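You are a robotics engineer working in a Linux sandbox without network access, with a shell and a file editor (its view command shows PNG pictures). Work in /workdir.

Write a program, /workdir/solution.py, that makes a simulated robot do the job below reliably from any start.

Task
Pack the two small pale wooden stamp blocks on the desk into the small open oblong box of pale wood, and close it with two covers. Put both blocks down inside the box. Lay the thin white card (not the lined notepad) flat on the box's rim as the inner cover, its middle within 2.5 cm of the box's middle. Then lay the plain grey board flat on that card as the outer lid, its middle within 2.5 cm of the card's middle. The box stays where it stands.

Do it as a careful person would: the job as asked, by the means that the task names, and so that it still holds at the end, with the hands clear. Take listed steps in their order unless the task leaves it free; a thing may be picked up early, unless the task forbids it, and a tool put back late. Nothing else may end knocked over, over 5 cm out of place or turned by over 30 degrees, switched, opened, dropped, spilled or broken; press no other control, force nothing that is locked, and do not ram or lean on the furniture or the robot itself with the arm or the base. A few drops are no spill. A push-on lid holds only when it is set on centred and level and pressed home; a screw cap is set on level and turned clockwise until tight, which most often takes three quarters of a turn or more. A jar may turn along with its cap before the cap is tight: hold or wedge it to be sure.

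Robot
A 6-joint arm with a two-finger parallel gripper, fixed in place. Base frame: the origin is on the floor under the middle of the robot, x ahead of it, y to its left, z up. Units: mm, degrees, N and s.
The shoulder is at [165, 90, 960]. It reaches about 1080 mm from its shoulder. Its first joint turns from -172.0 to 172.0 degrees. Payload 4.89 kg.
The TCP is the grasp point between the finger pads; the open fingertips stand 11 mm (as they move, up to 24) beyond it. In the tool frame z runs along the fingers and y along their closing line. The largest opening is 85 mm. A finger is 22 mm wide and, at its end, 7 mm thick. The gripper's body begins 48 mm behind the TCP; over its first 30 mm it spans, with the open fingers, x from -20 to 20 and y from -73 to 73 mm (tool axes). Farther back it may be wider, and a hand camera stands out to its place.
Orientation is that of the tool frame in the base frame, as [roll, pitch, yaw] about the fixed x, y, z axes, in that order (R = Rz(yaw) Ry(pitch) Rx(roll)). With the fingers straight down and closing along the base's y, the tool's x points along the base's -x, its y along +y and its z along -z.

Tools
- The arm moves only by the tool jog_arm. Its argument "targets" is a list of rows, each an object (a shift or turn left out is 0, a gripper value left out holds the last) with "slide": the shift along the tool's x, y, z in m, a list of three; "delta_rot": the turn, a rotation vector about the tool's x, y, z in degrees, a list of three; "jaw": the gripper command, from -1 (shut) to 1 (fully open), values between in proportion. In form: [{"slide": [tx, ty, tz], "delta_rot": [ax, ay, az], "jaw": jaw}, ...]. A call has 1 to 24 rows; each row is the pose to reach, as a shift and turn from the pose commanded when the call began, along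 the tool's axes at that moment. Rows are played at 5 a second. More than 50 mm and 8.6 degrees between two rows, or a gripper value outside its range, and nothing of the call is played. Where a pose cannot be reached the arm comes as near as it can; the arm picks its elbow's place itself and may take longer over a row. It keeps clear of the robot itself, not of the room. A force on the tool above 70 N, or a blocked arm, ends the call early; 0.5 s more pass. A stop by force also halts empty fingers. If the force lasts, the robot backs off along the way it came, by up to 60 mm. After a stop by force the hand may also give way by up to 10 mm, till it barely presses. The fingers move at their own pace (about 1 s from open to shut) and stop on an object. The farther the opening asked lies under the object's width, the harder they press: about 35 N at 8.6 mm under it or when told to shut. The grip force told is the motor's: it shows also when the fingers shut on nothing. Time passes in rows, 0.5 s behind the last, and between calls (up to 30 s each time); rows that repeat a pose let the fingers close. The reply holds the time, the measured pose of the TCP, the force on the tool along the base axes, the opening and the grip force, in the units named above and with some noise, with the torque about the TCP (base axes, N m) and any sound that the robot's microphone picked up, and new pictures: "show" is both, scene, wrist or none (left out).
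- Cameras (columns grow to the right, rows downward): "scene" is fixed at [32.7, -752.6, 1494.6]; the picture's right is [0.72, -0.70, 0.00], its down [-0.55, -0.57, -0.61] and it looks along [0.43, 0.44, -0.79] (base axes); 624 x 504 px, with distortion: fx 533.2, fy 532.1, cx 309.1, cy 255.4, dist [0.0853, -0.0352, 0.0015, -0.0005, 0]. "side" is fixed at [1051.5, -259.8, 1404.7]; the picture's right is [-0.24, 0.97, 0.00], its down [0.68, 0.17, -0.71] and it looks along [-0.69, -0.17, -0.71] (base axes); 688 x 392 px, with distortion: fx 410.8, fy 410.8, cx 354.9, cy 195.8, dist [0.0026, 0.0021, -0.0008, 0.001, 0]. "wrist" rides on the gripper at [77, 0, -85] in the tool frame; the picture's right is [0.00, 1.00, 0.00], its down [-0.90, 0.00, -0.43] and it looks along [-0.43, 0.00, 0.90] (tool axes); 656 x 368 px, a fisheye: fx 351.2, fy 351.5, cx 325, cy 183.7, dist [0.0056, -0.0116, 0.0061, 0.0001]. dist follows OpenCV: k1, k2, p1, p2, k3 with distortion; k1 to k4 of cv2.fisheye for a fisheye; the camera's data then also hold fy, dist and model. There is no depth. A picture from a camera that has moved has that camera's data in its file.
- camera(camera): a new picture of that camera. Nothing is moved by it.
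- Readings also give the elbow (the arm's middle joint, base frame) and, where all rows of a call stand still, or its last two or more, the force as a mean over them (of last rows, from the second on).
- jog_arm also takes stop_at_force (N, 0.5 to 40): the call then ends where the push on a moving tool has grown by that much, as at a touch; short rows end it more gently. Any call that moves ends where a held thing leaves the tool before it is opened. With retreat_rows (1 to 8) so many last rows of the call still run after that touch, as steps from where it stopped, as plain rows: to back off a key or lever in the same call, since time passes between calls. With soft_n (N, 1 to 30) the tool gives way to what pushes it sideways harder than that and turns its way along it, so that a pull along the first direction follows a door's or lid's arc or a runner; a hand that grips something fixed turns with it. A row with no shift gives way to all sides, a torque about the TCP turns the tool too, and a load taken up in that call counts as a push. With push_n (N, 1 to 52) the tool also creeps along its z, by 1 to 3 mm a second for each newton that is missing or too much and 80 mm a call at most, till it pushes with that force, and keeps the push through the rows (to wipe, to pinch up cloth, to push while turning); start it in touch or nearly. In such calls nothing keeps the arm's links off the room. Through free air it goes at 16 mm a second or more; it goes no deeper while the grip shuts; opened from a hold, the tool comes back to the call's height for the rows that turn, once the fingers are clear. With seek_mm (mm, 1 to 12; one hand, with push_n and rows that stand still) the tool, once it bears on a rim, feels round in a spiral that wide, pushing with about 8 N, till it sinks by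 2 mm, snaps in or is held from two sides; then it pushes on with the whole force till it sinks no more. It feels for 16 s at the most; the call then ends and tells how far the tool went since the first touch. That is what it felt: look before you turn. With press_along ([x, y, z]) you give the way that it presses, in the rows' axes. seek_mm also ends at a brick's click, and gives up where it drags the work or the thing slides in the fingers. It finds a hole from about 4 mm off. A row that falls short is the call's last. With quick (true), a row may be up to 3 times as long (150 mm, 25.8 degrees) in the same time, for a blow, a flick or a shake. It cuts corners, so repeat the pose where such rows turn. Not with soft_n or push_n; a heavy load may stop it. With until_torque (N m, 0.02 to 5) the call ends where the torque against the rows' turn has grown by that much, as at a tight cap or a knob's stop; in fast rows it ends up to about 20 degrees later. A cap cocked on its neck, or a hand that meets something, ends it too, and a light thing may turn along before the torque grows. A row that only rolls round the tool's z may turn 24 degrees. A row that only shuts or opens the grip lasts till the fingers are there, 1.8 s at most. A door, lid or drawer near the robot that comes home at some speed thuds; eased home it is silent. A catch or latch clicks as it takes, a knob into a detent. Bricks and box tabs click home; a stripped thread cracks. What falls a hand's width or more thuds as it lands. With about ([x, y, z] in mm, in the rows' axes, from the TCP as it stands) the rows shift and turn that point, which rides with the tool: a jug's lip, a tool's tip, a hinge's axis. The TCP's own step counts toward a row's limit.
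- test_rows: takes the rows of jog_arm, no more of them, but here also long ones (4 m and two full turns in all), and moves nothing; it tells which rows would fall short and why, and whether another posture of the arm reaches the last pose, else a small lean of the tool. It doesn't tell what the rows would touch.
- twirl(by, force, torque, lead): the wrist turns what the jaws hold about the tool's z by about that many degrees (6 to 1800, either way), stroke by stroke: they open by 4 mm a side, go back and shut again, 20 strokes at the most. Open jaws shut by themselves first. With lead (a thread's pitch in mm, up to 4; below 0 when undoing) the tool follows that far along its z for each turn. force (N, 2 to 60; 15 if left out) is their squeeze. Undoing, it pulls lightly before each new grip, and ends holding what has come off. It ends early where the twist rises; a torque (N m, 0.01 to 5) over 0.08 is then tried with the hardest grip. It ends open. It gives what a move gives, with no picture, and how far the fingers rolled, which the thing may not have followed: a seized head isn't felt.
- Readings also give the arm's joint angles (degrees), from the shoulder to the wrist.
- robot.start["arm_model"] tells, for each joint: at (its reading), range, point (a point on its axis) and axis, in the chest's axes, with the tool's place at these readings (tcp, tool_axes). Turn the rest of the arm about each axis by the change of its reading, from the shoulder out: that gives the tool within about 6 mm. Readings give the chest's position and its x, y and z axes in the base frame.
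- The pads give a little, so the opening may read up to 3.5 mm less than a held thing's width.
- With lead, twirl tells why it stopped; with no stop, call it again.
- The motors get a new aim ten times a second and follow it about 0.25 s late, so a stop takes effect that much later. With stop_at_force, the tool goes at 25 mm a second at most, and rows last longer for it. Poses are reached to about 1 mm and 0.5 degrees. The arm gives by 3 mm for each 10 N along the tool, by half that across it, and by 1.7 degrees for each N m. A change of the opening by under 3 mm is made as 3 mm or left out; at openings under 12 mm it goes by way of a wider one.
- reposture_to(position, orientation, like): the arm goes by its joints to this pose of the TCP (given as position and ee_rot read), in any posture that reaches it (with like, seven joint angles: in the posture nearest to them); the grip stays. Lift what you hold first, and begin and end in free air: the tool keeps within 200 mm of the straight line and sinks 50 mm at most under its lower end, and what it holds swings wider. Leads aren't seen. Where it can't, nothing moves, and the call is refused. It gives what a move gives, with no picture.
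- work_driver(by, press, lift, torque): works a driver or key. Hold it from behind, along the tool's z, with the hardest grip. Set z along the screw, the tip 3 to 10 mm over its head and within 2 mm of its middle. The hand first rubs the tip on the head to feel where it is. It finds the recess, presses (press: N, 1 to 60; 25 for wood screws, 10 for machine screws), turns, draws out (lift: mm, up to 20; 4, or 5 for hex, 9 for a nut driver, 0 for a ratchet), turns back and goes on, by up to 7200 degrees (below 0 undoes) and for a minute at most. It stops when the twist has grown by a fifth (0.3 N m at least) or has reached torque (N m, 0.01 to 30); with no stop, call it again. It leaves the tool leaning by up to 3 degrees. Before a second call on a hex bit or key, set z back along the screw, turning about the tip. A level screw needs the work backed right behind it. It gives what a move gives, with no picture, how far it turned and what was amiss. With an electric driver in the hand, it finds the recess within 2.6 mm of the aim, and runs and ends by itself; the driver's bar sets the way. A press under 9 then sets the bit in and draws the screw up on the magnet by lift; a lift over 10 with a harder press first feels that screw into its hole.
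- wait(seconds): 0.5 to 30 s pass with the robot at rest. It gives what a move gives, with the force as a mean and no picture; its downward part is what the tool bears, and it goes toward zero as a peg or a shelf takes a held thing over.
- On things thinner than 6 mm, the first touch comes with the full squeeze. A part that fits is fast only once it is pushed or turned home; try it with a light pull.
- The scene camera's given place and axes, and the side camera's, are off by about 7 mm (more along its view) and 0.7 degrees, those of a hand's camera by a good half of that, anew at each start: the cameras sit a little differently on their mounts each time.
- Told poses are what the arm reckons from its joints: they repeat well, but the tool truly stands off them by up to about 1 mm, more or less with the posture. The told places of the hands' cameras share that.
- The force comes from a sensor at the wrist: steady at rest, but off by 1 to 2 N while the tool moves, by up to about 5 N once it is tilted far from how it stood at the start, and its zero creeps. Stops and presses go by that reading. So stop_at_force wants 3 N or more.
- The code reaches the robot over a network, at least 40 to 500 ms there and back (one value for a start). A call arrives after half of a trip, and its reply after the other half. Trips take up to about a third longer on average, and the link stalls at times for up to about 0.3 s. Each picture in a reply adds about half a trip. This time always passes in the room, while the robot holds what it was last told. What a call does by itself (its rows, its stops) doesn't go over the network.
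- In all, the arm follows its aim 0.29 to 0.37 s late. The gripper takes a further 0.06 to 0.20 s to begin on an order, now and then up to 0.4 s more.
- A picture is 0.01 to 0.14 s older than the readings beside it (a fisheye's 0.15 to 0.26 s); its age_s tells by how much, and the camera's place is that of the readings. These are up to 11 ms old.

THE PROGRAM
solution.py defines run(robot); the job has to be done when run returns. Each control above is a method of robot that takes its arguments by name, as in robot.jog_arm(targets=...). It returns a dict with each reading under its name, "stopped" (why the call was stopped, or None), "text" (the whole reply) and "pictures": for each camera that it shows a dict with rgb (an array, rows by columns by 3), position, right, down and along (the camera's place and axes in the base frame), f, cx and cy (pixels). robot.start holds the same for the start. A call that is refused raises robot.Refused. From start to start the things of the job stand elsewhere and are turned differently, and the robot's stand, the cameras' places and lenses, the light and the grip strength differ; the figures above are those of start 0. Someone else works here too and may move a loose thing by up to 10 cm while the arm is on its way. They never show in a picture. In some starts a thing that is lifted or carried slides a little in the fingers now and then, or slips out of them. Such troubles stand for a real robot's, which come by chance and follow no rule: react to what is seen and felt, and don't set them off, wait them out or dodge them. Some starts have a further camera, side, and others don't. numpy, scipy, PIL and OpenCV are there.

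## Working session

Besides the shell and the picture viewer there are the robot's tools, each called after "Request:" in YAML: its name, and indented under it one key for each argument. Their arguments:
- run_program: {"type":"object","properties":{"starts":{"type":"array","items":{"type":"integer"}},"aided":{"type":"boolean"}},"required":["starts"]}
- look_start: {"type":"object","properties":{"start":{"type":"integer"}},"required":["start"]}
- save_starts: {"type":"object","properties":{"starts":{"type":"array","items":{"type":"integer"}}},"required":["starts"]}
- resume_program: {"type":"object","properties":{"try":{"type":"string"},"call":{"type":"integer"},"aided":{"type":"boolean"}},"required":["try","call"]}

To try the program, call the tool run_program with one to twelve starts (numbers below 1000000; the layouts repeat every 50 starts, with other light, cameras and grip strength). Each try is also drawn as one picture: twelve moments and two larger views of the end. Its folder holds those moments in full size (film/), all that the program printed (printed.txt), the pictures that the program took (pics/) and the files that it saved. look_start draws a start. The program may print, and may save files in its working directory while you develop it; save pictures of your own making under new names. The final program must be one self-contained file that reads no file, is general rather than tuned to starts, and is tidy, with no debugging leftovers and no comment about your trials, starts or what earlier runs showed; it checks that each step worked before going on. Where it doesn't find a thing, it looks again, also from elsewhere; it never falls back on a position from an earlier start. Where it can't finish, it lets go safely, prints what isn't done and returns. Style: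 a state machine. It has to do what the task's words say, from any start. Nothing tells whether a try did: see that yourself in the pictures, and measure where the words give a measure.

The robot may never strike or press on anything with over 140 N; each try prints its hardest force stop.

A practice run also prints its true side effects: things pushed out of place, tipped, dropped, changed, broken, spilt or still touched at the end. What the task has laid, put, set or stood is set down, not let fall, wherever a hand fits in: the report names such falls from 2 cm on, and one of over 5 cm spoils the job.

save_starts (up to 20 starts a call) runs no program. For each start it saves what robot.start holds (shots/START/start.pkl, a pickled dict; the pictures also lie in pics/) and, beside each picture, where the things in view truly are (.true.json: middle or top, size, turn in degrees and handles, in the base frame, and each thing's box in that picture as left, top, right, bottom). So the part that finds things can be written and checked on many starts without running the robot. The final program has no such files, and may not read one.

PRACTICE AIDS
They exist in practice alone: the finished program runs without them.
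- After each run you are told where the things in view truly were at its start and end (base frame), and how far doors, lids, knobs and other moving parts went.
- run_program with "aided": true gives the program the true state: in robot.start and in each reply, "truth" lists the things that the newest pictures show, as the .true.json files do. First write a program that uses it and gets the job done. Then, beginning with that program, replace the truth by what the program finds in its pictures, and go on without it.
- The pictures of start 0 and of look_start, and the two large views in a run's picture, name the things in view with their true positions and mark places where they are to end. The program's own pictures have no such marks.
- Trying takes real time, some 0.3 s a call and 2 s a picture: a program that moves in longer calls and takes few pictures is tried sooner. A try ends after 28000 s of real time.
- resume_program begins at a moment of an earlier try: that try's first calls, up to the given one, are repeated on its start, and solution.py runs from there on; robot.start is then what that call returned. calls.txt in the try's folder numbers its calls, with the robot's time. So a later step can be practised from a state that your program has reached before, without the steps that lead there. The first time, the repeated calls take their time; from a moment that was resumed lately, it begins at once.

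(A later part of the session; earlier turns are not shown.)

```bash
cd /workdir && cat src/a_head.py src/b_hand.py src/c_vision.py
```

```text
"""Pack two stamps into a wooden box and close it with a card and a board.

The hand camera finds the desk, the tall things on it and the things of the job by
their outlines.  The stamps are pinched from above and set down in the box.  Each
cover is slid over the desk's front edge, taken by its faces with a level hand and
laid on the box.  Lengths are in mm and angles in degrees, in the base frame.
"""
from collections import Counter
from dataclasses import dataclass, replace
from enum import Enum, auto
from itertools import islice, product

import cv2
import numpy as np
from scipy.optimize import least_squares
from scipy.spatial.transform import Rotation

UP = np.array([0.0, 0.0, 1.0])


class Trouble(Exception):
    """A step did not work out; the job looks again and goes on from what it sees."""


# ---------------------------------------------------------------- geometry

def turn(axis, angle):
    axis = np.asarray(axis, float)
    return Rotation.from_rotvec(axis / np.linalg.norm(axis) * angle, degrees=True).as_matrix()


def heading(angle):
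    return np.array([np.cos(np.radians(angle)), np.sin(np.radians(angle)), 0.0])


def bearing(way):
    return float(np.degrees(np.arctan2(way[1], way[0])))


def wrap(angle, period=360.0):
    return (angle + period / 2) % period - period / 2


def ramp(value, low, high):
    return np.clip((value - low) / (high - low), 0.0, 1.0)


def grid(*axes):
    return np.stack(np.meshgrid(*axes, indexing="ij"), -1).reshape(-1, len(axes))


def span(reach, step):
    count = int(reach // step)
    return step * np.arange(-count, count + 1.0)


@dataclass(frozen=True, eq=False)
class Pose:
    """A place of the TCP; the columns of axes are the tool's x, y and z."""
    place: np.ndarray
    axes: np.ndarray

    def shifted(self, shift):
        return Pose(self.place + shift, self.axes)

    def back(self, distance):
        return self.shifted(-distance * self.axes[:, 2])

    def turned(self, pivot, axis, angle):
        spin = turn(axis, angle)
        return Pose(pivot + spin @ (self.place - pivot), spin @ self.axes)

    def world(self, points):
        return points @ self.axes.T + self.place

    def local(self, points):
        return (points - self.place) @ self.axes

    def way_to(self, other):
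        """The shift and the rotation vector that lead to another pose, in the tool's axes."""
        return self.local(other.place), Rotation.from_matrix(self.axes.T @ other.axes).as_rotvec(degrees=True)

    def line_to(self, other, step, twist=6.0):
        """Evenly spaced poses up to another one, at most step mm and twist degrees apart."""
        shift, spin = self.way_to(other)
        count = int(np.ceil(max(np.linalg.norm(shift) / step, np.linalg.norm(spin) / twist, 1)))
        return [Pose(self.world(shift * t), self.axes @ Rotation.from_rotvec(spin * t, degrees=True).as_matrix())
                for t in np.linspace(0, 1, count + 1)[1:]]

    def through(self, corners, step, twist=6.0):
        return [pose for one, two in zip([self, *corners], corners) for pose in one.line_to(two, step, twist)]


def hand_down(camera_heading, lean=0.0):
    """Tool axes with the fingers down; a positive lean tips the hand toward its camera."""
    x = heading(camera_heading)
    return turn(np.cross(UP, x), lean) @ np.column_stack([x, np.cross(x, UP), -UP])


def hand_level(finger_heading, pitch=0.0):
    """Tool axes with one finger above the other; a positive pitch points them downward."""
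    z = heading(finger_heading)
    return turn(np.cross(UP, z), pitch) @ np.column_stack([np.cross(UP, z), UP, z])


@dataclass(frozen=True)
class Shape:
    name: str
    length: float
    width: float
    height: float
    rubber: tuple = None    # the way that a stamp's rubber faces: along, across, up


STAMP = Shape("stamp", 48.0, 34.0, 23.0, (0, 0, -1))
STAMP_ON_SIDE = Shape("stamp", 48.0, 23.0, 34.0, (0, 1, 0))
STAMP_ON_END = Shape("stamp", 34.0, 23.0, 48.0, (0, 1, 0))
STAMP_ON_BACK = Shape("stamp", 48.0, 34.0, 23.0, (0, 0, 1))
BOX = Shape("box", 130.0, 70.0, 50.0)
CARD = Shape("card", 148.0, 105.0, 1.0)
BOARD = Shape("board", 160.0, 120.0, 4.0)
BOX_WALL, BOX_FLOOR = 4.5, 5.0
DESK_HEIGHT = 735.0     # nominal; the hand feels for the true one
TRIM_WIDTH, TRIM_THICK = 27.0, 15.0     # the wooden strip along the desk's front
SHADE_RADIUS, SHADE_RIM, LAMP_HEIGHT = 83.0, 151.0, 305.0
FOOT_RADIUS, FOOT_HEIGHT = 70.0, 30.0
SORTER_HEIGHT = 410.0
LAMP_BERTH = 7.0


@dataclass(frozen=True)
class Thing:
    """A block that stands level: its middle, the heading of its length, its underside."""
    shape: Shape
    x: float
    y: float
    yaw: float
    foot: float
    score: float = 1.0

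    @property
    def top(self):
        return self.foot + self.shape.height

    @property
    def xy(self):
        return np.array([self.x, self.y])

    def point(self, along=0.0, across=0.0, height=0.0):
        return (np.array([self.x, self.y, self.foot + height])
                + along * heading(self.yaw) + across * heading(self.yaw + 90))

    def local(self, points):
        return (points - self.point()) @ turn(UP, self.yaw)

    def lattice(self, count=2, grow=0.0):
        """Points spread evenly over the underside and the top."""
        unit = np.linspace(-1, 1, count)
        local = grid(unit * (self.shape.length / 2 + grow), unit * (self.shape.width / 2 + grow),
                     [0.0, self.shape.height])
        return local @ turn(UP, self.yaw).T + self.point()

    def distance(self, points):
        half = np.array([self.shape.length, self.shape.width, self.shape.height]) / 2
        return block_distance(np.abs(self.local(points) - half[2] * UP) - half)

    def reach(self, way):
        """How far it extends from its middle in a level direction."""
        return float(((self.lattice() - self.point()) @ way).max())

    def radius(self, way):
        """How far its outline lies from its middle in a level direction."""
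        return 0.5 / np.abs(self.local(self.point() + way)[:2] / [self.shape.length, self.shape.width]).max()

    def at(self, point, yaw=None):
        return replace(self, x=point[0], y=point[1], foot=point[2], yaw=self.yaw if yaw is None else yaw)

    def gap_to(self, other):
        return float(np.linalg.norm(self.xy - other.xy))


@dataclass(frozen=True)
class Pit:
    """The box as an obstacle to a hand that works inside it."""
    box: Thing

    def mouth(self):
        return self.box.lattice(grow=-BOX_WALL)[1::2]

    def distance(self, points):
        local = self.box.local(points)
        to_wall = (np.array([BOX.length, BOX.width]) / 2 - BOX_WALL - np.abs(local[..., :2])).min(-1)
        return block_distance(np.stack([to_wall, local[..., 2] - BOX.height], -1))


def block_distance(beyond):
    """Signed distance to a block, from how far points lie beyond its faces."""
    return np.linalg.norm(np.maximum(beyond, 0), axis=-1) + np.minimum(beyond.max(-1), 0)


@dataclass
class Desk:
    """The desk's top and front edge, and the tall things that stand on it."""
    z: float = DESK_HEIGHT
    edge_y: float = None        # where the front edge crosses x = 0
    yaw: float = 0.0            # heading of the front edge
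    sorter_x: float = None      # the file sorter's face that looks at the work
    shade: np.ndarray = None    # the axes of the lamp's shade and foot
    foot: np.ndarray = None

    @property
    def inward(self):
        return heading(self.yaw - 90)

    def depth(self, points):
        """How far points lie behind the front edge."""
        return (np.asarray(points)[..., :2] - [0.0, self.edge_y]) @ self.inward[:2]

    def point(self, x, depth, height=0.0):
        on_edge = np.array([x, self.edge_y + x * np.tan(np.radians(self.yaw)), self.z + height])
        return on_edge + depth * self.inward

    def area(self, xs, depths, step):
        """Spots (x, y) spread over a part of the top."""
        return np.array([self.point(x, depth)[:2] for x, depth in grid(np.arange(*xs, step), np.arange(*depths, step))])

    def shade_points(self):
        rings = grid(np.radians([0, 25, 50, 75]), np.radians(np.arange(0, 360, 20)))
        rise, around = rings.T
        unit = np.stack([np.cos(rise) * np.cos(around), np.cos(rise) * np.sin(around), np.sin(rise)], 1)
        return np.array([*self.shade, self.z + SHADE_RIM]) + (SHADE_RADIUS + 3) * unit

    def distance(self, points):
        """Signed distance from points to the desk, the file sorter and the lamp."""
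        depth, height = self.depth(points), points[..., 2] - self.z

        def post(axis, radius, low, high):
            out = np.linalg.norm(points[..., :2] - axis, axis=-1) - radius
            return block_distance(np.stack([out, low - height, height - high], -1))

        dome = np.linalg.norm(points - [*self.shade, self.z + SHADE_RIM], axis=-1) - SHADE_RADIUS - LAMP_BERTH
        beside = np.linalg.norm(points[..., :2] - self.shade, axis=-1) - SHADE_RADIUS - LAMP_BERTH
        under = block_distance(np.stack([beside, SHADE_RIM - LAMP_BERTH - height], -1))
        return np.minimum.reduce([
            block_distance(np.stack([-depth, height], -1)),
            block_distance(np.stack([points[..., 0] - self.sorter_x, 40 - depth, height - SORTER_HEIGHT], -1)) - 12,
            np.where(height < SHADE_RIM, under, dome),
            post(self.shade, 32, SHADE_RIM + 20, LAMP_HEIGHT),
            post(self.foot, FOOT_RADIUS, 0, FOOT_HEIGHT + 5),
            post(self.foot, 50, 0, LAMP_HEIGHT)])


# ---------------------------------------------------------------- the arm and its room

JAW_OPEN = 85.0
FINGER_HALF, FINGER_THICK = 11.5, 14.0
CAMERA = np.array([77.0, 0.0, -85.0])
SHOULDER = np.array([60.0, 0.0, 960.0])     # where the first two joints' axes meet
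UPPER_ARM, FOREARM, WRIST_ASIDE, WRIST, TOOL = 425.0, 392.0, 134.0, 100.0, 242.0
JOINT_RANGES = np.array([[-165, 165], [-90, 105], [14, 158], [-55, 260], [-155, 155], [-168, 168]])


def fingertip(opening):
    """How far the fingertips stand beyond the TCP."""
    return np.sqrt(57.5 ** 2 - (opening / 2 - 5.7) ** 2) - 33.0


def finger_spheres(opening, side):
    """One finger's pad and its linkage as rows of (x, y, z, radius) in the tool frame."""
    face, tip = opening / 2, fingertip(opening)
    pad = [(x, side * (face + out), tip - back, 0.0)
           for back, thick in ((0, 7.0), (6, FINGER_THICK), (16, FINGER_THICK), (26, FINGER_THICK), (36, FINGER_THICK))
           for out in (0.0, thick) for x in (-FINGER_HALF, 0.0, FINGER_HALF)]
    crank = np.arccos((face - 5.7) / 57.5) - np.radians(56.7)
    knuckle = np.array([30.6 + 31.7 * np.cos(crank), -83.5 + 31.7 * np.sin(crank)])
    inner, outer = np.array([face + 10, tip - 45]), np.array([face + 26, tip - 51])
    joints = [inner, (inner + outer) / 2] + [outer + (knuckle - outer) * t for t in (0, 0.33, 0.67, 1)]
    links = [(x, side * y, z, 7.5) for y, z in joints for x in (-8.5, 8.5)]
    return np.array(pad), np.array(links)


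def hand_spheres(opening):
    """Fingers, body, camera and cable block as rows of (x, y, z, radius)."""
    body = [(0, -15, -66, 21), (0, 15, -66, 21), (83, 0, -98, 24), (55, 0, -114, 12)]
    body += [(0, 0, z, 40) for z in (-100, -125, -150)]
    body += [(-48, y, z, 9) for y in (-9, 9) for z in (-86, -99, -112)]
    return np.vstack([*finger_spheres(opening, -1), *finger_spheres(opening, 1), body])


def hand_outlines(pose, opening):
    """Clouds of points whose hulls cover the fingers in the hand camera's picture."""
    star = np.vstack([np.eye(3), -np.eye(3)])
    return [pose.world((part[:, None, :3] + (part[:, None, 3:] + 3.0) * star).reshape(-1, 3))
            for side in (-1, 1) for part in finger_spheres(opening, side)]


def posture(pose, flipped):
    """The six joint angles for a pose and spheres that cover the links, or None out of reach."""
    finger = pose.axes[:, 2]
    wrist = pose.place - TOOL * finger - SHOULDER
    with np.errstate(invalid="ignore", divide="ignore"):
        swing = np.degrees(np.arctan2(wrist[1], wrist[0]) - np.arcsin(WRIST_ASIDE / np.hypot(*wrist[:2])))
        ahead, left = heading(swing), heading(swing + 90)
        bend = np.arccos(finger @ left) * (-1 if flipped else 1)
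        link = np.cross(finger, left) / np.sin(bend)
        end = wrist - WRIST * link - WRIST_ASIDE * left
        elbow = np.arccos((end @ end - UPPER_ARM ** 2 - FOREARM ** 2) / (2 * UPPER_ARM * FOREARM))
        lift = np.arctan2(end @ ahead, end[2]) - np.arctan2(FOREARM * np.sin(elbow), UPPER_ARM + FOREARM * np.cos(elbow))
        nod = wrap(np.degrees(lift + elbow - np.arctan2(link @ ahead, link[2])) - 14) + 104
        roll = np.arctan2(np.cross(pose.axes[:, 0], link) @ finger, -link @ pose.axes[:, 0])
        joints = np.array([swing, np.degrees(lift), np.degrees(elbow), nod, np.degrees(bend), np.degrees(roll)])
        if not (np.isfinite(joints).all() and (np.abs(np.sin(bend)) > 0.3)):
            return None
    crook = UPPER_ARM * (np.sin(lift) * ahead + np.cos(lift) * UP)
    middles = [crook + (end - crook) * t for t in np.linspace(0, 1, 8)]
    middles += [end + WRIST_ASIDE * left * t for t in (0.5, 1)] + [wrist + finger * z for z in (0, 50)]
    return joints, np.column_stack([np.array(middles) + SHOULDER, [65] + [55] * 7 + [62, 62, 62, 45]])


def tool_axes(joints):
    swing, lift, elbow, nod, bend, roll = joints
    left = heading(swing + 90)
    link = turn(left, lift + elbow + 90 - nod) @ UP
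    finger = turn(link, -bend) @ left
    x = turn(finger, roll) @ -link
    return np.column_stack([x, np.cross(finger, x), finger])


class Room:
    """What the arm has to keep clear of, with its jaws at some opening and a load in them."""

    def __init__(self, obstacles, opening, load=None, flipped=False):
        self.obstacles, self.flipped = list(obstacles), flipped
        self.most_bend = np.interp(opening, [32, 60], [155, 143])    # open fingers meet the forearm sooner
        self.spheres = hand_spheres(opening)
        if load is not None:
            self.spheres = np.vstack([self.spheres, np.column_stack([load, np.zeros(len(load))])])

    def clearance(self, *poses):
        """The least gap to any obstacle over the poses; minus infinity where the arm cannot go."""
        least = np.inf
        for pose in poses:
            joints, links = posture(pose, self.flipped) or (None, None)
            if joints is None or (joints < JOINT_RANGES[:, 0]).any() or (joints > JOINT_RANGES[:, 1]).any():
                return -np.inf
            if self.flipped and (links[-2, 0] < SHOULDER[0] + 275 or -joints[4] > self.most_bend):
                return -np.inf      # the hand would meet the robot itself
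            middles = np.vstack([pose.world(self.spheres[:, :3]), links[:, :3]])
            radii = np.concatenate([self.spheres[:, 3], links[:, 3]])
            least = min(least, *((obstacle.distance(middles) - radii).min() for obstacle in self.obstacles))
        return least

    def allows(self, margin, start, goal):
< truncated lines 354-525 >
...e_count = np.zeros((4, len(poses), 4))
    middle = np.column_stack([poses[:, :2], np.full(len(poses), foot + shape.height)])[:, None, None]
    for view, sight in zip(views, sights):
        points, normals = outline(shape, poses, foot, view.place, 7)
        up_the_wall = (middle - points) * 0.3 * UP
        inner, outer = view.cell(points - normals * reach + up_the_wall), view.cell(points + normals * reach)
        usable = sight.take(inner) & sight.take(outer) & ~under_trim(desk, shape, points)
        inside = view.pale.take(inner)
        on_cane = ramp(inside - view.plain.take(outer), 0.04, 0.16)
        on_pale = ramp(np.hypot(inside - view.pale.take(outer),
                                0.6 * (view.bright.take(inner) - view.bright.take(outer))), 0.025, 0.10)
        ground = view.not_cane.take(outer)
        step = (on_cane * (1 - ground) + 0.8 * on_pale * ground) * ramp(inside - view.cane, 0.05, 0.14)
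        evidence += (step * ramp(view.blue.take(inner) / view.cane_blue, 0.6, 0.9) * usable).sum(-1)
        count += usable.sum(-1)
        spots = middle + (points - middle) * [0.7, 0.7, 0.0]
        cells = view.cell(spots)
        usable = sight.take(cells) & ~under_trim(desk, shape, spots)
        if shape is BOX:
            hollow = np.median(view.bright.take(inner), (1, 2)) - view.bright.take(cells).min((1, 2))
            fits = ramp(hollow, 0.0, 0.15)[:, None, None]
        else:
            lit = (0.7, 1.0) if shape is BOARD else (0.9, 1.25)
            fits = view.not_cane.take(cells) * ramp(view.blue.take(cells) / view.cane_blue, *lit)
        face += (fits * usable).sum(-1)
        face_count += usable.sum(-1)
    shown = count >= 2
    sides = evidence / np.maximum(count, 1)
    mean = (sides * shown).sum(1) / np.maximum(shown.sum(1), 1)
    worth = np.array([0, 0, 1, 1, 1] if glimpse else [0, 0, 0, 0.92, 1])[shown.sum(1)]
    score = (0.75 * mean + 0.25 * np.where(shown, sides, 1).min(1)) * worth
    return score * ramp(face.sum(1) / np.maximum(face_count.sum(1), 1), 0.5, 0.9)


def search(views, desk, shape, spots, foot, screens=(), yaw=0.0, twist=90.0):
    """The best match of a shape at the given spots, turned from yaw by twist at most; None if it is poor."""
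    sights = [view.free(screens) for view in views]
    tops = np.column_stack([spots, np.full(len(spots), foot + shape.height)])
    filled, count = np.zeros((2, len(spots)))
    size = (int((1.2 if shape is BOX else 0.6) * shape.width / MAP_STEP),) * 2
    for view, sight in zip(views, sights):
        fill = np.maximum(view.not_cane, view.trim & (shape is CARD)) * (view.blue > 0.7 * view.cane_blue)
        cells = view.cell(tops)
        filled += cv2.blur(fill, size).take(cells) * sight.take(cells)
        count += sight.take(cells)
    spots = spots[filled > (0.25 if shape is BOX else 0.7) * np.maximum(count, 1)]
    if not len(spots):
        return None

    def best(poses, reach, keep):
        scores = np.concatenate([rate(views, sights, desk, shape, part, foot, reach)
                                 for part in np.array_split(poses, len(poses) // 2000 + 1)])
        order = np.argsort(-scores)[:keep]
        return poses[order], scores[order]

    step = np.degrees(2.5 / shape.length)
    yaws = yaw + span(twist, 5 * step)
    rough, _ = best(np.column_stack([np.repeat(spots, len(yaws), 0), np.tile(yaws, len(spots))]), 5.5, 25)
    poses, scores = best((rough[:, None] + grid(span(3, 1.5), span(3, 1.5), step * np.arange(-2, 3))).reshape(-1, 3), 3.0, 1)
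    return Thing(shape, *poses[0], foot, float(scores[0])) if scores[0] > POOR_MATCH else None


def around(thing, reach):
    return thing.xy + grid(span(reach, 5.0), span(reach, 5.0))


def rubber_shown(views, stamp):
    """From 0 to 1, how red the pictures are where the rubber of a tipped stamp would show."""
    shape, normal, reds = stamp.shape, np.array(stamp.shape.rubber, float), []
    unit = grid(*[np.linspace(-0.7, 0.7, 5)] * 3) * (1 - normal) + normal
    for view in views:
        facing = stamp.local(view.place) @ normal > 0.3 * (view.place[2] - stamp.top)
        spots = unit if facing else unit * [1, 1, 0] + [0, 0, 0.9]
        local = (spots + UP) * [shape.length, shape.width, shape.height] / 2 + span(3, 1)[:, None, None] * normal
        points = local @ turn(UP, stamp.yaw).T + stamp.point()
        if view.sample(view.sight, points).mean() > 0.9:
            reds.append(view.sample(view.red, points).mean(1).max())
    return max(reds, default=0.0)


def search_stamp(views, desk, spots, screens):
    """The best match of a stamp, upright or tipped; the rubber tells which way it lies."""
    upright = search(views, desk, STAMP, spots, desk.z, screens)
    if upright and rubber_shown(views, replace(upright, shape=STAMP_ON_BACK)) > 0.5:
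        return replace(upright, shape=STAMP_ON_BACK)
    if upright and upright.score > 0.9:
        return upright
    matches = [upright] if upright else []
    for shape in (STAMP_ON_SIDE, STAMP_ON_END):
        match = search(views, desk, shape, spots, desk.z, screens)
        if match:
            match = max(match, moved(match, [0, 0, 180]), key=lambda stamp: rubber_shown(views, stamp))
            doubt = 0.3 * (1 - ramp(rubber_shown(views, match), 0.1, 0.5))
            matches.append(replace(match, score=match.score + 0.05 - doubt))
    return max(matches, key=lambda stamp: stamp.score, default=None)


def find_packed(view, box):
    """The stamps in the box, best first: their tops are lighter than its shaded inside and bear lettering."""
    light = np.log(view.rgb[..., 1] + 10)
    plain = cv2.morphologyEx(light, cv2.MORPH_CLOSE, np.ones((7, 7)))
    ink, mouth = cv2.blur(ramp(plain - light, 0.08, 0.3).astype(np.float32), (3, 3)), view.free([Pit(box)])
    corner = np.array([STAMP.length, STAMP.width]) / 2
    poses = grid(span(45, 1.5), span(15, 1.5), np.arange(0.0, 180.0, 5.0))
    spins = Rotation.from_euler("z", poses[:, 2:], degrees=True).as_matrix()[:, :2, :2]
    fits = (np.abs(poses[:, :2]) + np.abs(spins) @ corner < np.array([BOX.length, BOX.width]) / 2 - 2).all(1)
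    poses, spins = poses[fits], spins[fits]

    def on_top(spots):
        local = np.einsum("pij,sj->psi", spins, spots.reshape(-1, 2)) + poses[:, None, :2]
        return box.point(height=BOX_FLOOR + STAMP.height) + local @ turn(UP, box.yaw).T[:2]

    normals = SIDE_NORMALS[:, None]
    sides = normals * corner + normals[..., ::-1] * (corner - 6) * np.linspace(-1, 1, 7)[:, None]
    inner, outer = on_top(sides - 2.0 * normals), on_top(sides + 2.0 * normals)
    usable = mouth.take(view.cell(outer))
    steps = ramp(view.sample(light, inner) - view.sample(light, outer), 0.0, 0.2)
    lettering = view.sample(ink, on_top(grid(span(15, 3), span(4, 2)))).mean(1)
    scores = 0.6 * (steps * usable).sum(1) / np.maximum(usable.sum(1), 14) + 0.4 * ramp(lettering, 0.05, 0.35)
    found = []
    for _ in range(2):
        best = scores.argmax()
        stamp = Thing(STAMP, 0, 0, 0, 0, float(scores[best]))
        found.append(stamp.at(box.point(*poses[best, :2], BOX_FLOOR), box.yaw + poses[best, 2]))
        scores = np.where(np.abs(poses[:, 0] - poses[best, 0]) < STAMP.width - 4, 0, scores)
    return found


def edge_marks(view, desk, thing, reach, sight):
    """Where the picture shows pieces of a thing's outline: rows of (side, x, y, z, weight)."""
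    pieces = 2 if thing.shape.name == "stamp" else 4
    points, normals = outline(thing.shape, np.array([[thing.x, thing.y, thing.yaw]]), thing.foot, view.place, pieces * 12)
    points, normals = points[0].reshape(4, pieces, 12, 3), normals[0]
    marks = []
    for side, piece in product(range(4), range(pieces)):
        line, normal = points[side, piece], normals[side, 0]
        pixels = view.project(np.array([line[0], line[-1], line[0] + normal]))
        run, off = pixels[1] - pixels[0], pixels[2] - pixels[0]
        pixel = np.linalg.norm(run) / max(abs(run[0] * off[1] - run[1] * off[0]), 1e-6)
        offsets = span(reach + 4 * pixel, pixel / 4)
        band = line + offsets[:, None, None] * normal
        if pixel > 4 or not sight.take(view.cell(band)).all() or under_trim(desk, thing.shape, line).any():
            continue
        profile = view.sample(view.tint, band).mean(1)
        fall = profile[:-10] - profile[10:]
        if view.not_cane.take(view.cell(band[-1])).mean() > 0.5:
            light = view.sample(view.rgb, band).mean((1, 2))
            fall = np.hypot(fall, 0.5 * (light[:-10] - light[10:]))
        offsets = offsets[5:-5]
        peak = int(np.argmax(np.where(np.abs(offsets) <= reach, fall, -np.inf)))
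        if fall[peak] < 8 or fall[peak] < fall[peak - 1:peak + 2].max():
            continue
        near = slice(max(peak - 5, 0), peak + 6)
        weights = np.maximum(fall[near] - 0.6 * fall[peak], 0)
        shift = weights @ offsets[near] / weights.sum()
        marks.append([side, *(line.mean(0) + shift * normal), min(fall[peak] / 25, 1.0) / (0.3 + 0.4 * pixel)])
    return np.array(marks).reshape(-1, 5)


def outline_misses(thing, sides, points):
    """How far points lie outside the named sides of a thing."""
    normals = SIDE_NORMALS[sides.astype(int)]
    half = np.abs(normals) @ [thing.shape.length / 2, thing.shape.width / 2]
    return (thing.local(points)[:, :2] * normals).sum(1) - half


def moved(thing, change):
    return replace(thing, x=thing.x + change[0], y=thing.y + change[1], yaw=thing.yaw + change[2])


def sharpen(views, desk, thing, screens=()):
    """Fit a roughly known thing to the edges in the pictures."""
    sights = [view.free(screens) for view in views]
    for reach in (4.0, 2.5):
        marks = np.vstack([edge_marks(view, desk, thing, reach, sight) for view, sight in zip(views, sights)])
        if len(marks) < 4:
            break

        def misses(change):
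            fit = outline_misses(moved(thing, change[:3]), marks[:, 0], marks[:, 1:4]) - change[3]
            return np.concatenate([fit * marks[:, 4], change * [0.2, 0.2, 0.2, 1.5]])

        thing = moved(thing, least_squares(misses, np.zeros(4), loss="cauchy").x)
    return thing


def calibrate(views, desk, things, mount):
    """Find the camera's true seat: the one with which all views agree on the things' outlines."""
    marks = []
    for view, (index, thing) in product(views, enumerate(things)):
        taller = [other for other in things if other.top > thing.top]
        match = search([view], desk, thing.shape, around(thing, 25.0), thing.foot, taller, thing.yaw, 6.0)
        if match:
            found = edge_marks(view, desk, sharpen([view], desk, match, taller), 2.5, view.free(taller))
            marks.append((view, index, found, (found[:, 1:4] - view.place) @ view.axes.T))

    def misses(values):
        for view in views:
            view.seat(values[:6])
        changes = values[6:].reshape(-1, 4)
        parts = [values[:6] / [3.0, 3.0, 6.0, 0.4, 0.4, 0.4], (changes * [0.05, 0.05, 0.05, 1.5]).ravel()]
        for view, index, found, rays in marks:
            rays = rays @ view.axes
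            points = view.place + rays * ((found[:, 3] - view.place[2]) / rays[:, 2])[:, None]
            fit = outline_misses(moved(things[index], changes[index]), found[:, 0], points) - changes[index, 3]
            parts.append(fit * found[:, 4])
        return np.concatenate(parts)

    values = least_squares(misses, np.concatenate([mount, np.zeros(4 * len(things))]), loss="soft_l1", f_scale=0.7).x
    return values[:6], [moved(thing, change) for thing, change in zip(things, values[6:].reshape(-1, 4))]


def find_edge(views, z):
    """The desk's front edge as (y at x = 0, heading): cane, then the strip, then the floor."""
    xs, lines = np.arange(100.0, 700.0, 5.0), grid(np.arange(-700.0, -270.0, 3.0), span(10, 1.0))
    for gap in (5.0, 2.5):
        points = np.dstack(np.broadcast_arrays(xs, lines[:, :1] + (xs - 400) * np.tan(np.radians(lines[:, 1:])), z))
        total, count = np.zeros((2, len(lines)))
        for view in views:
            rim = points - UP * TRIM_THICK * (view.place[1] > points[..., 1:2])
            cells = [view.cell(line + [0, shift, 0]) for line, shift in
                     ((points, -TRIM_WIDTH - gap), (points, gap - TRIM_WIDTH), (rim, -gap), (rim, gap))]
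            usable = view.seen.take(cells[0]) & view.seen.take(cells[3])
            cane, strip, lip, floor = (view.plain.take(cell) for cell in cells)
            darker = view.bright.take(cells[2]) - view.bright.take(cells[3])
            steps = 0.3 * ramp(strip - cane, 0.0, 0.15) + 0.7 * ramp(darker, 0.05, 0.6) * ramp(floor - view.cane, 0.1, 0.2)
            weights = usable * (1 - view.not_cane.take(cells[0]))
            total += (steps * weights).sum(1)
            count += weights.sum(1)
        scores = total / (count + 15 * len(views))
        top = np.maximum(scores - 0.9 * scores.max(), 0) + 1e-12
        y, yaw = top @ lines / top.sum()
        lines = [y, yaw] + grid(span(8, 0.5), span(1.5, 0.1))
    return (y - 400 * np.tan(np.radians(yaw)), yaw) if scores.max() > 0.2 else None


def find_lamp_part(views, spots, radius, z):
    """The axis of a round, black part of the lamp whose widest ring lies at height z."""
    ring = np.array([heading(angle) for angle in range(0, 360, 12)])
    blacks = []
    for view in views:
        black = ramp(paleness(view.rgb) - view.cane, 0.15, 0.25) * ramp(-view.rgb[..., 1] / view.cane_green, -1.05, -0.85)
        blacks.append(cv2.GaussianBlur(black.astype(np.float32), (0, 0), 1.0))
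    for gap in (9.0, 3.0):
        middles = np.column_stack([spots, np.full(len(spots), z)])[:, None]
        total, count = np.zeros((2, len(spots)))
        for view, black in zip(views, blacks):
            inner, outer = middles + (radius - gap) * ring, middles + (radius + gap) * ring
            usable = view.sample(view.sight, outer) > 0.99
            inside, outside = view.sample(black, inner), view.sample(black, outer)
            core = view.sample(black, middles + 0.6 * radius * ring)
            total += ((inside * (1 - outside) - (1 - inside) * 0.4 - (1 - core) * 0.2) * usable).sum(1)
            count += usable.sum(1)
        scores = total / np.maximum(count, 15 * len(views))
        axis, score = spots[scores.argmax()], scores.max()
        spots = axis + grid(span(12, 1.5), span(12, 1.5))
    return axis if score > 0.1 else None


def find_sorter(views, desk, covers):
    """The x at which the flat desk ends toward the file sorter."""
    xs = np.arange(-190.0, 400.0, 2.0)
    points = np.array([[desk.point(x, depth) for depth in range(100, 270, 4)] for x in xs])
    flat, count = np.zeros((2, len(xs)))
    for view in views:
        cells = view.cell(points)
        bare = (view.not_cane < 0.5) | ~view.free(covers)
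        flat += (bare & view.seen).take(cells).sum(1)
        count += view.seen.take(cells).sum(1)
    votes = np.where(count > 10, flat / np.maximum(count, 1) - 0.5, -0.5)
    return float(xs[np.argmin(np.cumsum(votes))]) + 6.0
```

```bash
cd /workdir && sed -n '100,126p' src/b_hand.py; sed -n '1,150p' src/c_vision.py
```

```text
    def allows(self, margin, start, goal):
        """Whether the straight way between two poses leaves that margin."""
        return self.clearance(start) > margin and all(self.clearance(pose) > margin for pose in start.line_to(goal, 15))

    def swing(self, start, goal, step):
        """A straight way on which the wrist's joints turn evenly, and so stay in their ranges."""
        ends = [posture(pose, self.flipped)[0] for pose in (start, goal)]
        turns = [Rotation.from_matrix(tool_axes(ends[0] + (ends[1] - ends[0]) * t)) for t in np.linspace(0, 1, 13)]
        widest = max((one.inv() * two).magnitude() for one, two in zip(turns, turns[1:]))
        count = int(np.ceil(max(np.linalg.norm(goal.place - start.place) / step, np.degrees(widest) * 12 / 7.5, 1)))
        return [Pose(start.place + (goal.place - start.place) * t, tool_axes(ends[0] + (ends[1] - ends[0]) * t))
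                for t in np.linspace(0, 1, count + 1)[1:]]

    def route(self, start, goal, inward, step):
        """Poses of a free way: straight if that can be, else higher up, off the desk or farther out."""
        margin = min(self.clearance(start, goal) - 1.0, 10.0)
        detours = sorted(product((0, 60, 140, 240), (0, 70, 150, 260), (0, 110)), key=sum)
        for (rise, pull, out), ends in product(detours, ((1, 0), (0, 1), (1, 1))):
            detour = rise * UP - pull * inward + out * heading(0)
            first, last = start.shifted(detour * ends[0]), goal.shifted(detour * ends[1])
            if self.clearance(first, last) <= margin:
                continue
            way = start.line_to(first, step) + self.swing(first, last, step) + last.line_to(goal, step)
            if self.clearance(*start.through(way, 15)) > margin:
                return way
        return None
# ---------------------------------------------------------------- seeing

MAP_ORIGIN, MAP_STEP, MAP_SIZE = np.array([-200.0, -1100.0]), 1.25, (1000, 700)
SIDE_NORMALS = np.array([[1.0, 0.0], [0.0, 1.0], [-1.0, 0.0], [0.0, -1.0]])
POOR_MATCH, GOOD_MATCH = 0.5, 0.75


def paleness(rgb):
    """Near 1 for white and grey, near 0.5 for the desk's cane, in any light."""
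    return 1 - (rgb[..., 0] - rgb[..., 2]) / (rgb[..., 0] + 10)


def redness(rgb):
    """From 0 to 1, how much each pixel looks like a stamp's rubber."""
    red, green, blue = cv2.split(cv2.GaussianBlur(rgb, (0, 0), 0.7))
    hue = (red - 2 * green + blue) / (red + 25)
    return ramp(hue - np.median(hue), 0.14, 0.26).astype(np.float32)


def disc(diameter):
    size = int(diameter / MAP_STEP) // 2 * 2 + 1
    return cv2.getStructuringElement(cv2.MORPH_ELLIPSE, (size, size))


def map_points(z, stride):
    """The middles of the map's cells, taken stride by stride together."""
    columns, rows = np.meshgrid(*(np.arange(0, count, stride) + (stride - 1) / 2 for count in MAP_SIZE))
    return np.dstack([np.dstack([columns, rows]) * MAP_STEP + MAP_ORIGIN, np.full(rows.shape, z)])


class View:
    """A picture of the hand camera, and the same picture laid flat on the desk's plane."""

    def __init__(self, picture, hand_parts):
        self.picture = picture
        self.rgb = np.asarray(picture["rgb"], np.float32)
        self.red = redness(self.rgb)
        self.whitened = self.rgb + self.red[..., None] * (190 - self.rgb)   # rubber counts as pale wood
        self.hand_parts = hand_parts
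        self.focal = np.array([picture["f"], picture.get("fy", picture["f"])])
        self.centre = np.array([picture["cx"], picture["cy"]])
        self.lens = np.asarray(picture.get("dist", np.zeros(5)), float)
        self.fisheye = picture.get("model") == "fisheye"
        self.seat(np.zeros(6))

    def seat(self, mount):
        """Correct the told place of the camera by a shift and a turn in its own axes."""
        told = Rotation.from_matrix([self.picture[axis] for axis in ("right", "down", "along")]).as_matrix()
        self.place = np.asarray(self.picture["position"], float) + mount[:3] @ told
        self.axes = Rotation.from_rotvec(mount[3:], degrees=True).as_matrix() @ told

    def project(self, points):
        local = (points - self.place) @ self.axes.T
        aside = np.hypot(local[..., 0], local[..., 1]) + 1e-9
        angle, k = np.minimum(np.arctan2(aside, local[..., 2]), 1.3), self.lens
        if self.fisheye:
            radius = angle * np.polyval([k[3], k[2], k[1], k[0], 1], angle ** 2)
        else:
            flat = np.tan(np.minimum(angle, 0.95))
            radius = flat * np.polyval([k[4], k[1], k[0], 1], flat ** 2)
        return local[..., :2] * (radius / aside)[..., None] * self.focal + self.centre

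    def sample(self, image, points):
        pixels = self.project(points).astype(np.float32)
        flat = pixels.reshape(-1, pixels.shape[-2], 2)
        values = cv2.remap(image, flat, None, cv2.INTER_LINEAR)
        return values.reshape(points.shape[:-1] + image.shape[2:])

    def lay_flat(self, desk):
        """Make the maps: what is in sight, how pale and how bright it is."""
        self.z = desk.z
        self.sight = np.zeros(self.rgb.shape[:2], np.float32)
        self.sight[3:-3, 3:-3] = 1
        for part in self.hand_parts + ([desk.shade_points()] if desk.shade is not None else []):
            hull = cv2.convexHull(self.project(part).round().astype(np.int32))
            cv2.fillConvexPoly(self.sight, hull, 0)
        self.sight = cv2.erode(self.sight, np.ones((5, 5)))
        coarse = map_points(desk.z, 2)
        self.trim = cv2.resize(under_trim(desk, CARD, coarse).astype(np.uint8), MAP_SIZE) > 0
        pixels = cv2.resize(self.project(coarse).astype(np.float32), MAP_SIZE)
        self.seen = cv2.remap(self.sight, pixels, None, cv2.INTER_LINEAR) > 0.99
        colours = cv2.GaussianBlur(cv2.remap(self.whitened, pixels, None, cv2.INTER_LINEAR), (0, 0), 0.8)
        self.pale = paleness(colours)
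        self.plain = cv2.morphologyEx(self.pale, cv2.MORPH_OPEN, disc(7))
        self.bright = np.log(colours[..., 1] + 10)
        self.blue = cv2.blur(colours[..., 2], (5, 5))
        woven = self.seen & (self.plain < 0.62) & (self.plain > 0.25)
        if woven.sum() < 500:
            raise Trouble("the desk is not in the picture")
        self.cane = float(np.median(self.plain[woven]))
        _, self.cane_green, self.cane_blue = np.median(colours[woven], 0)
        self.not_cane = ramp(self.plain, self.cane + 0.06, self.cane + 0.16)
        self.tint = self.whitened[..., 2] - (self.cane + 0.03) * self.whitened[..., 0]

    def cell(self, points):
        """Flat indices of the map cells in which points show."""
        drop = (self.place[2] - self.z) / np.maximum(self.place[2] - points[..., 2:], 1.0)
        spot = self.place[:2] + (points[..., :2] - self.place[:2]) * drop
        index = np.clip(np.rint((spot - MAP_ORIGIN) / MAP_STEP), 0, np.array(MAP_SIZE) - 1).astype(np.int32)
        return index[..., 1] * MAP_SIZE[0] + index[..., 0]

    def hull(self, points):
        """The map cells that the convex hull of points covers."""
        rows, columns = np.divmod(self.cell(points), MAP_SIZE[0])
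        corners = cv2.convexHull(np.stack([columns, rows], 1).astype(np.int32))
        return cv2.fillConvexPoly(np.zeros(self.seen.shape, np.uint8), corners, 1) > 0

    def free(self, screens):
        """The map cells in sight that no screen hides; of a pit, only the mouth shows."""
        free = self.seen
        for screen in screens:
            free = free & (self.hull(screen.mouth()) if isinstance(screen, Pit) else ~self.hull(screen.lattice(grow=3.0)))
        return free


def outline(shape, poses, foot, eye, count):
    """Points on the four sides of a block's outline as seen from eye, and their outward normals.

    The arrays run over (pose, side, point, xyz).  A side that faces the eye shows its
    lower edge against the ground, any other side its upper edge.
    """
    half = np.array([shape.length, shape.width]) / 2
    along = SIDE_NORMALS[:, ::-1] * (half - min(0.2 * shape.width, 10.0))
    local = (SIDE_NORMALS * half)[:, None] + along[:, None] * np.linspace(-1, 1, count)[:, None]
    cos, sin = np.cos(np.radians(poses[:, 2])), np.sin(np.radians(poses[:, 2]))
    spin = np.stack([np.stack([cos, sin], 1), np.stack([-sin, cos], 1)], 1)
    normals = (SIDE_NORMALS @ spin)[:, :, None]
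    points = local[None] @ spin[:, None] + poses[:, None, None, :2]
    facing = ((eye[:2] - points) * normals).sum(-1, keepdims=True) > 0
    rubber = 2.5 if shape is STAMP else 0.0
    points = np.concatenate([points, np.where(facing, foot + rubber, foot + shape.height)], -1)
    return points, np.concatenate([normals, np.zeros_like(normals[..., :1])], -1)


def under_trim(desk, shape, points):
    """The card is so thin that it cannot be told from the strip along the desk's front."""
    if shape is not CARD or desk.edge_y is None:
        return np.zeros(points.shape[:-1], bool)
    return (np.abs(desk.depth(points) - TRIM_WIDTH / 2) < TRIM_WIDTH / 2 + 3) & (points[..., 2] < desk.z + 10)


def rate(views, sights, desk, shape, poses, foot, reach, glimpse=False):
    """From 0 to 1, how well the views show a pale block's outline and face at each pose.

    Three of its sides have to be in sight, for a glimpse two.
    """
    evidence, count, face, face_count = np.zeros((4, len(poses), 4))
    middle = np.column_stack([poses[:, :2], np.full(len(poses), foot + shape.height)])[:, None, None]
    for view, sight in zip(views, sights):
        points, normals = outline(shape, poses, foot, view.place, 7)
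```

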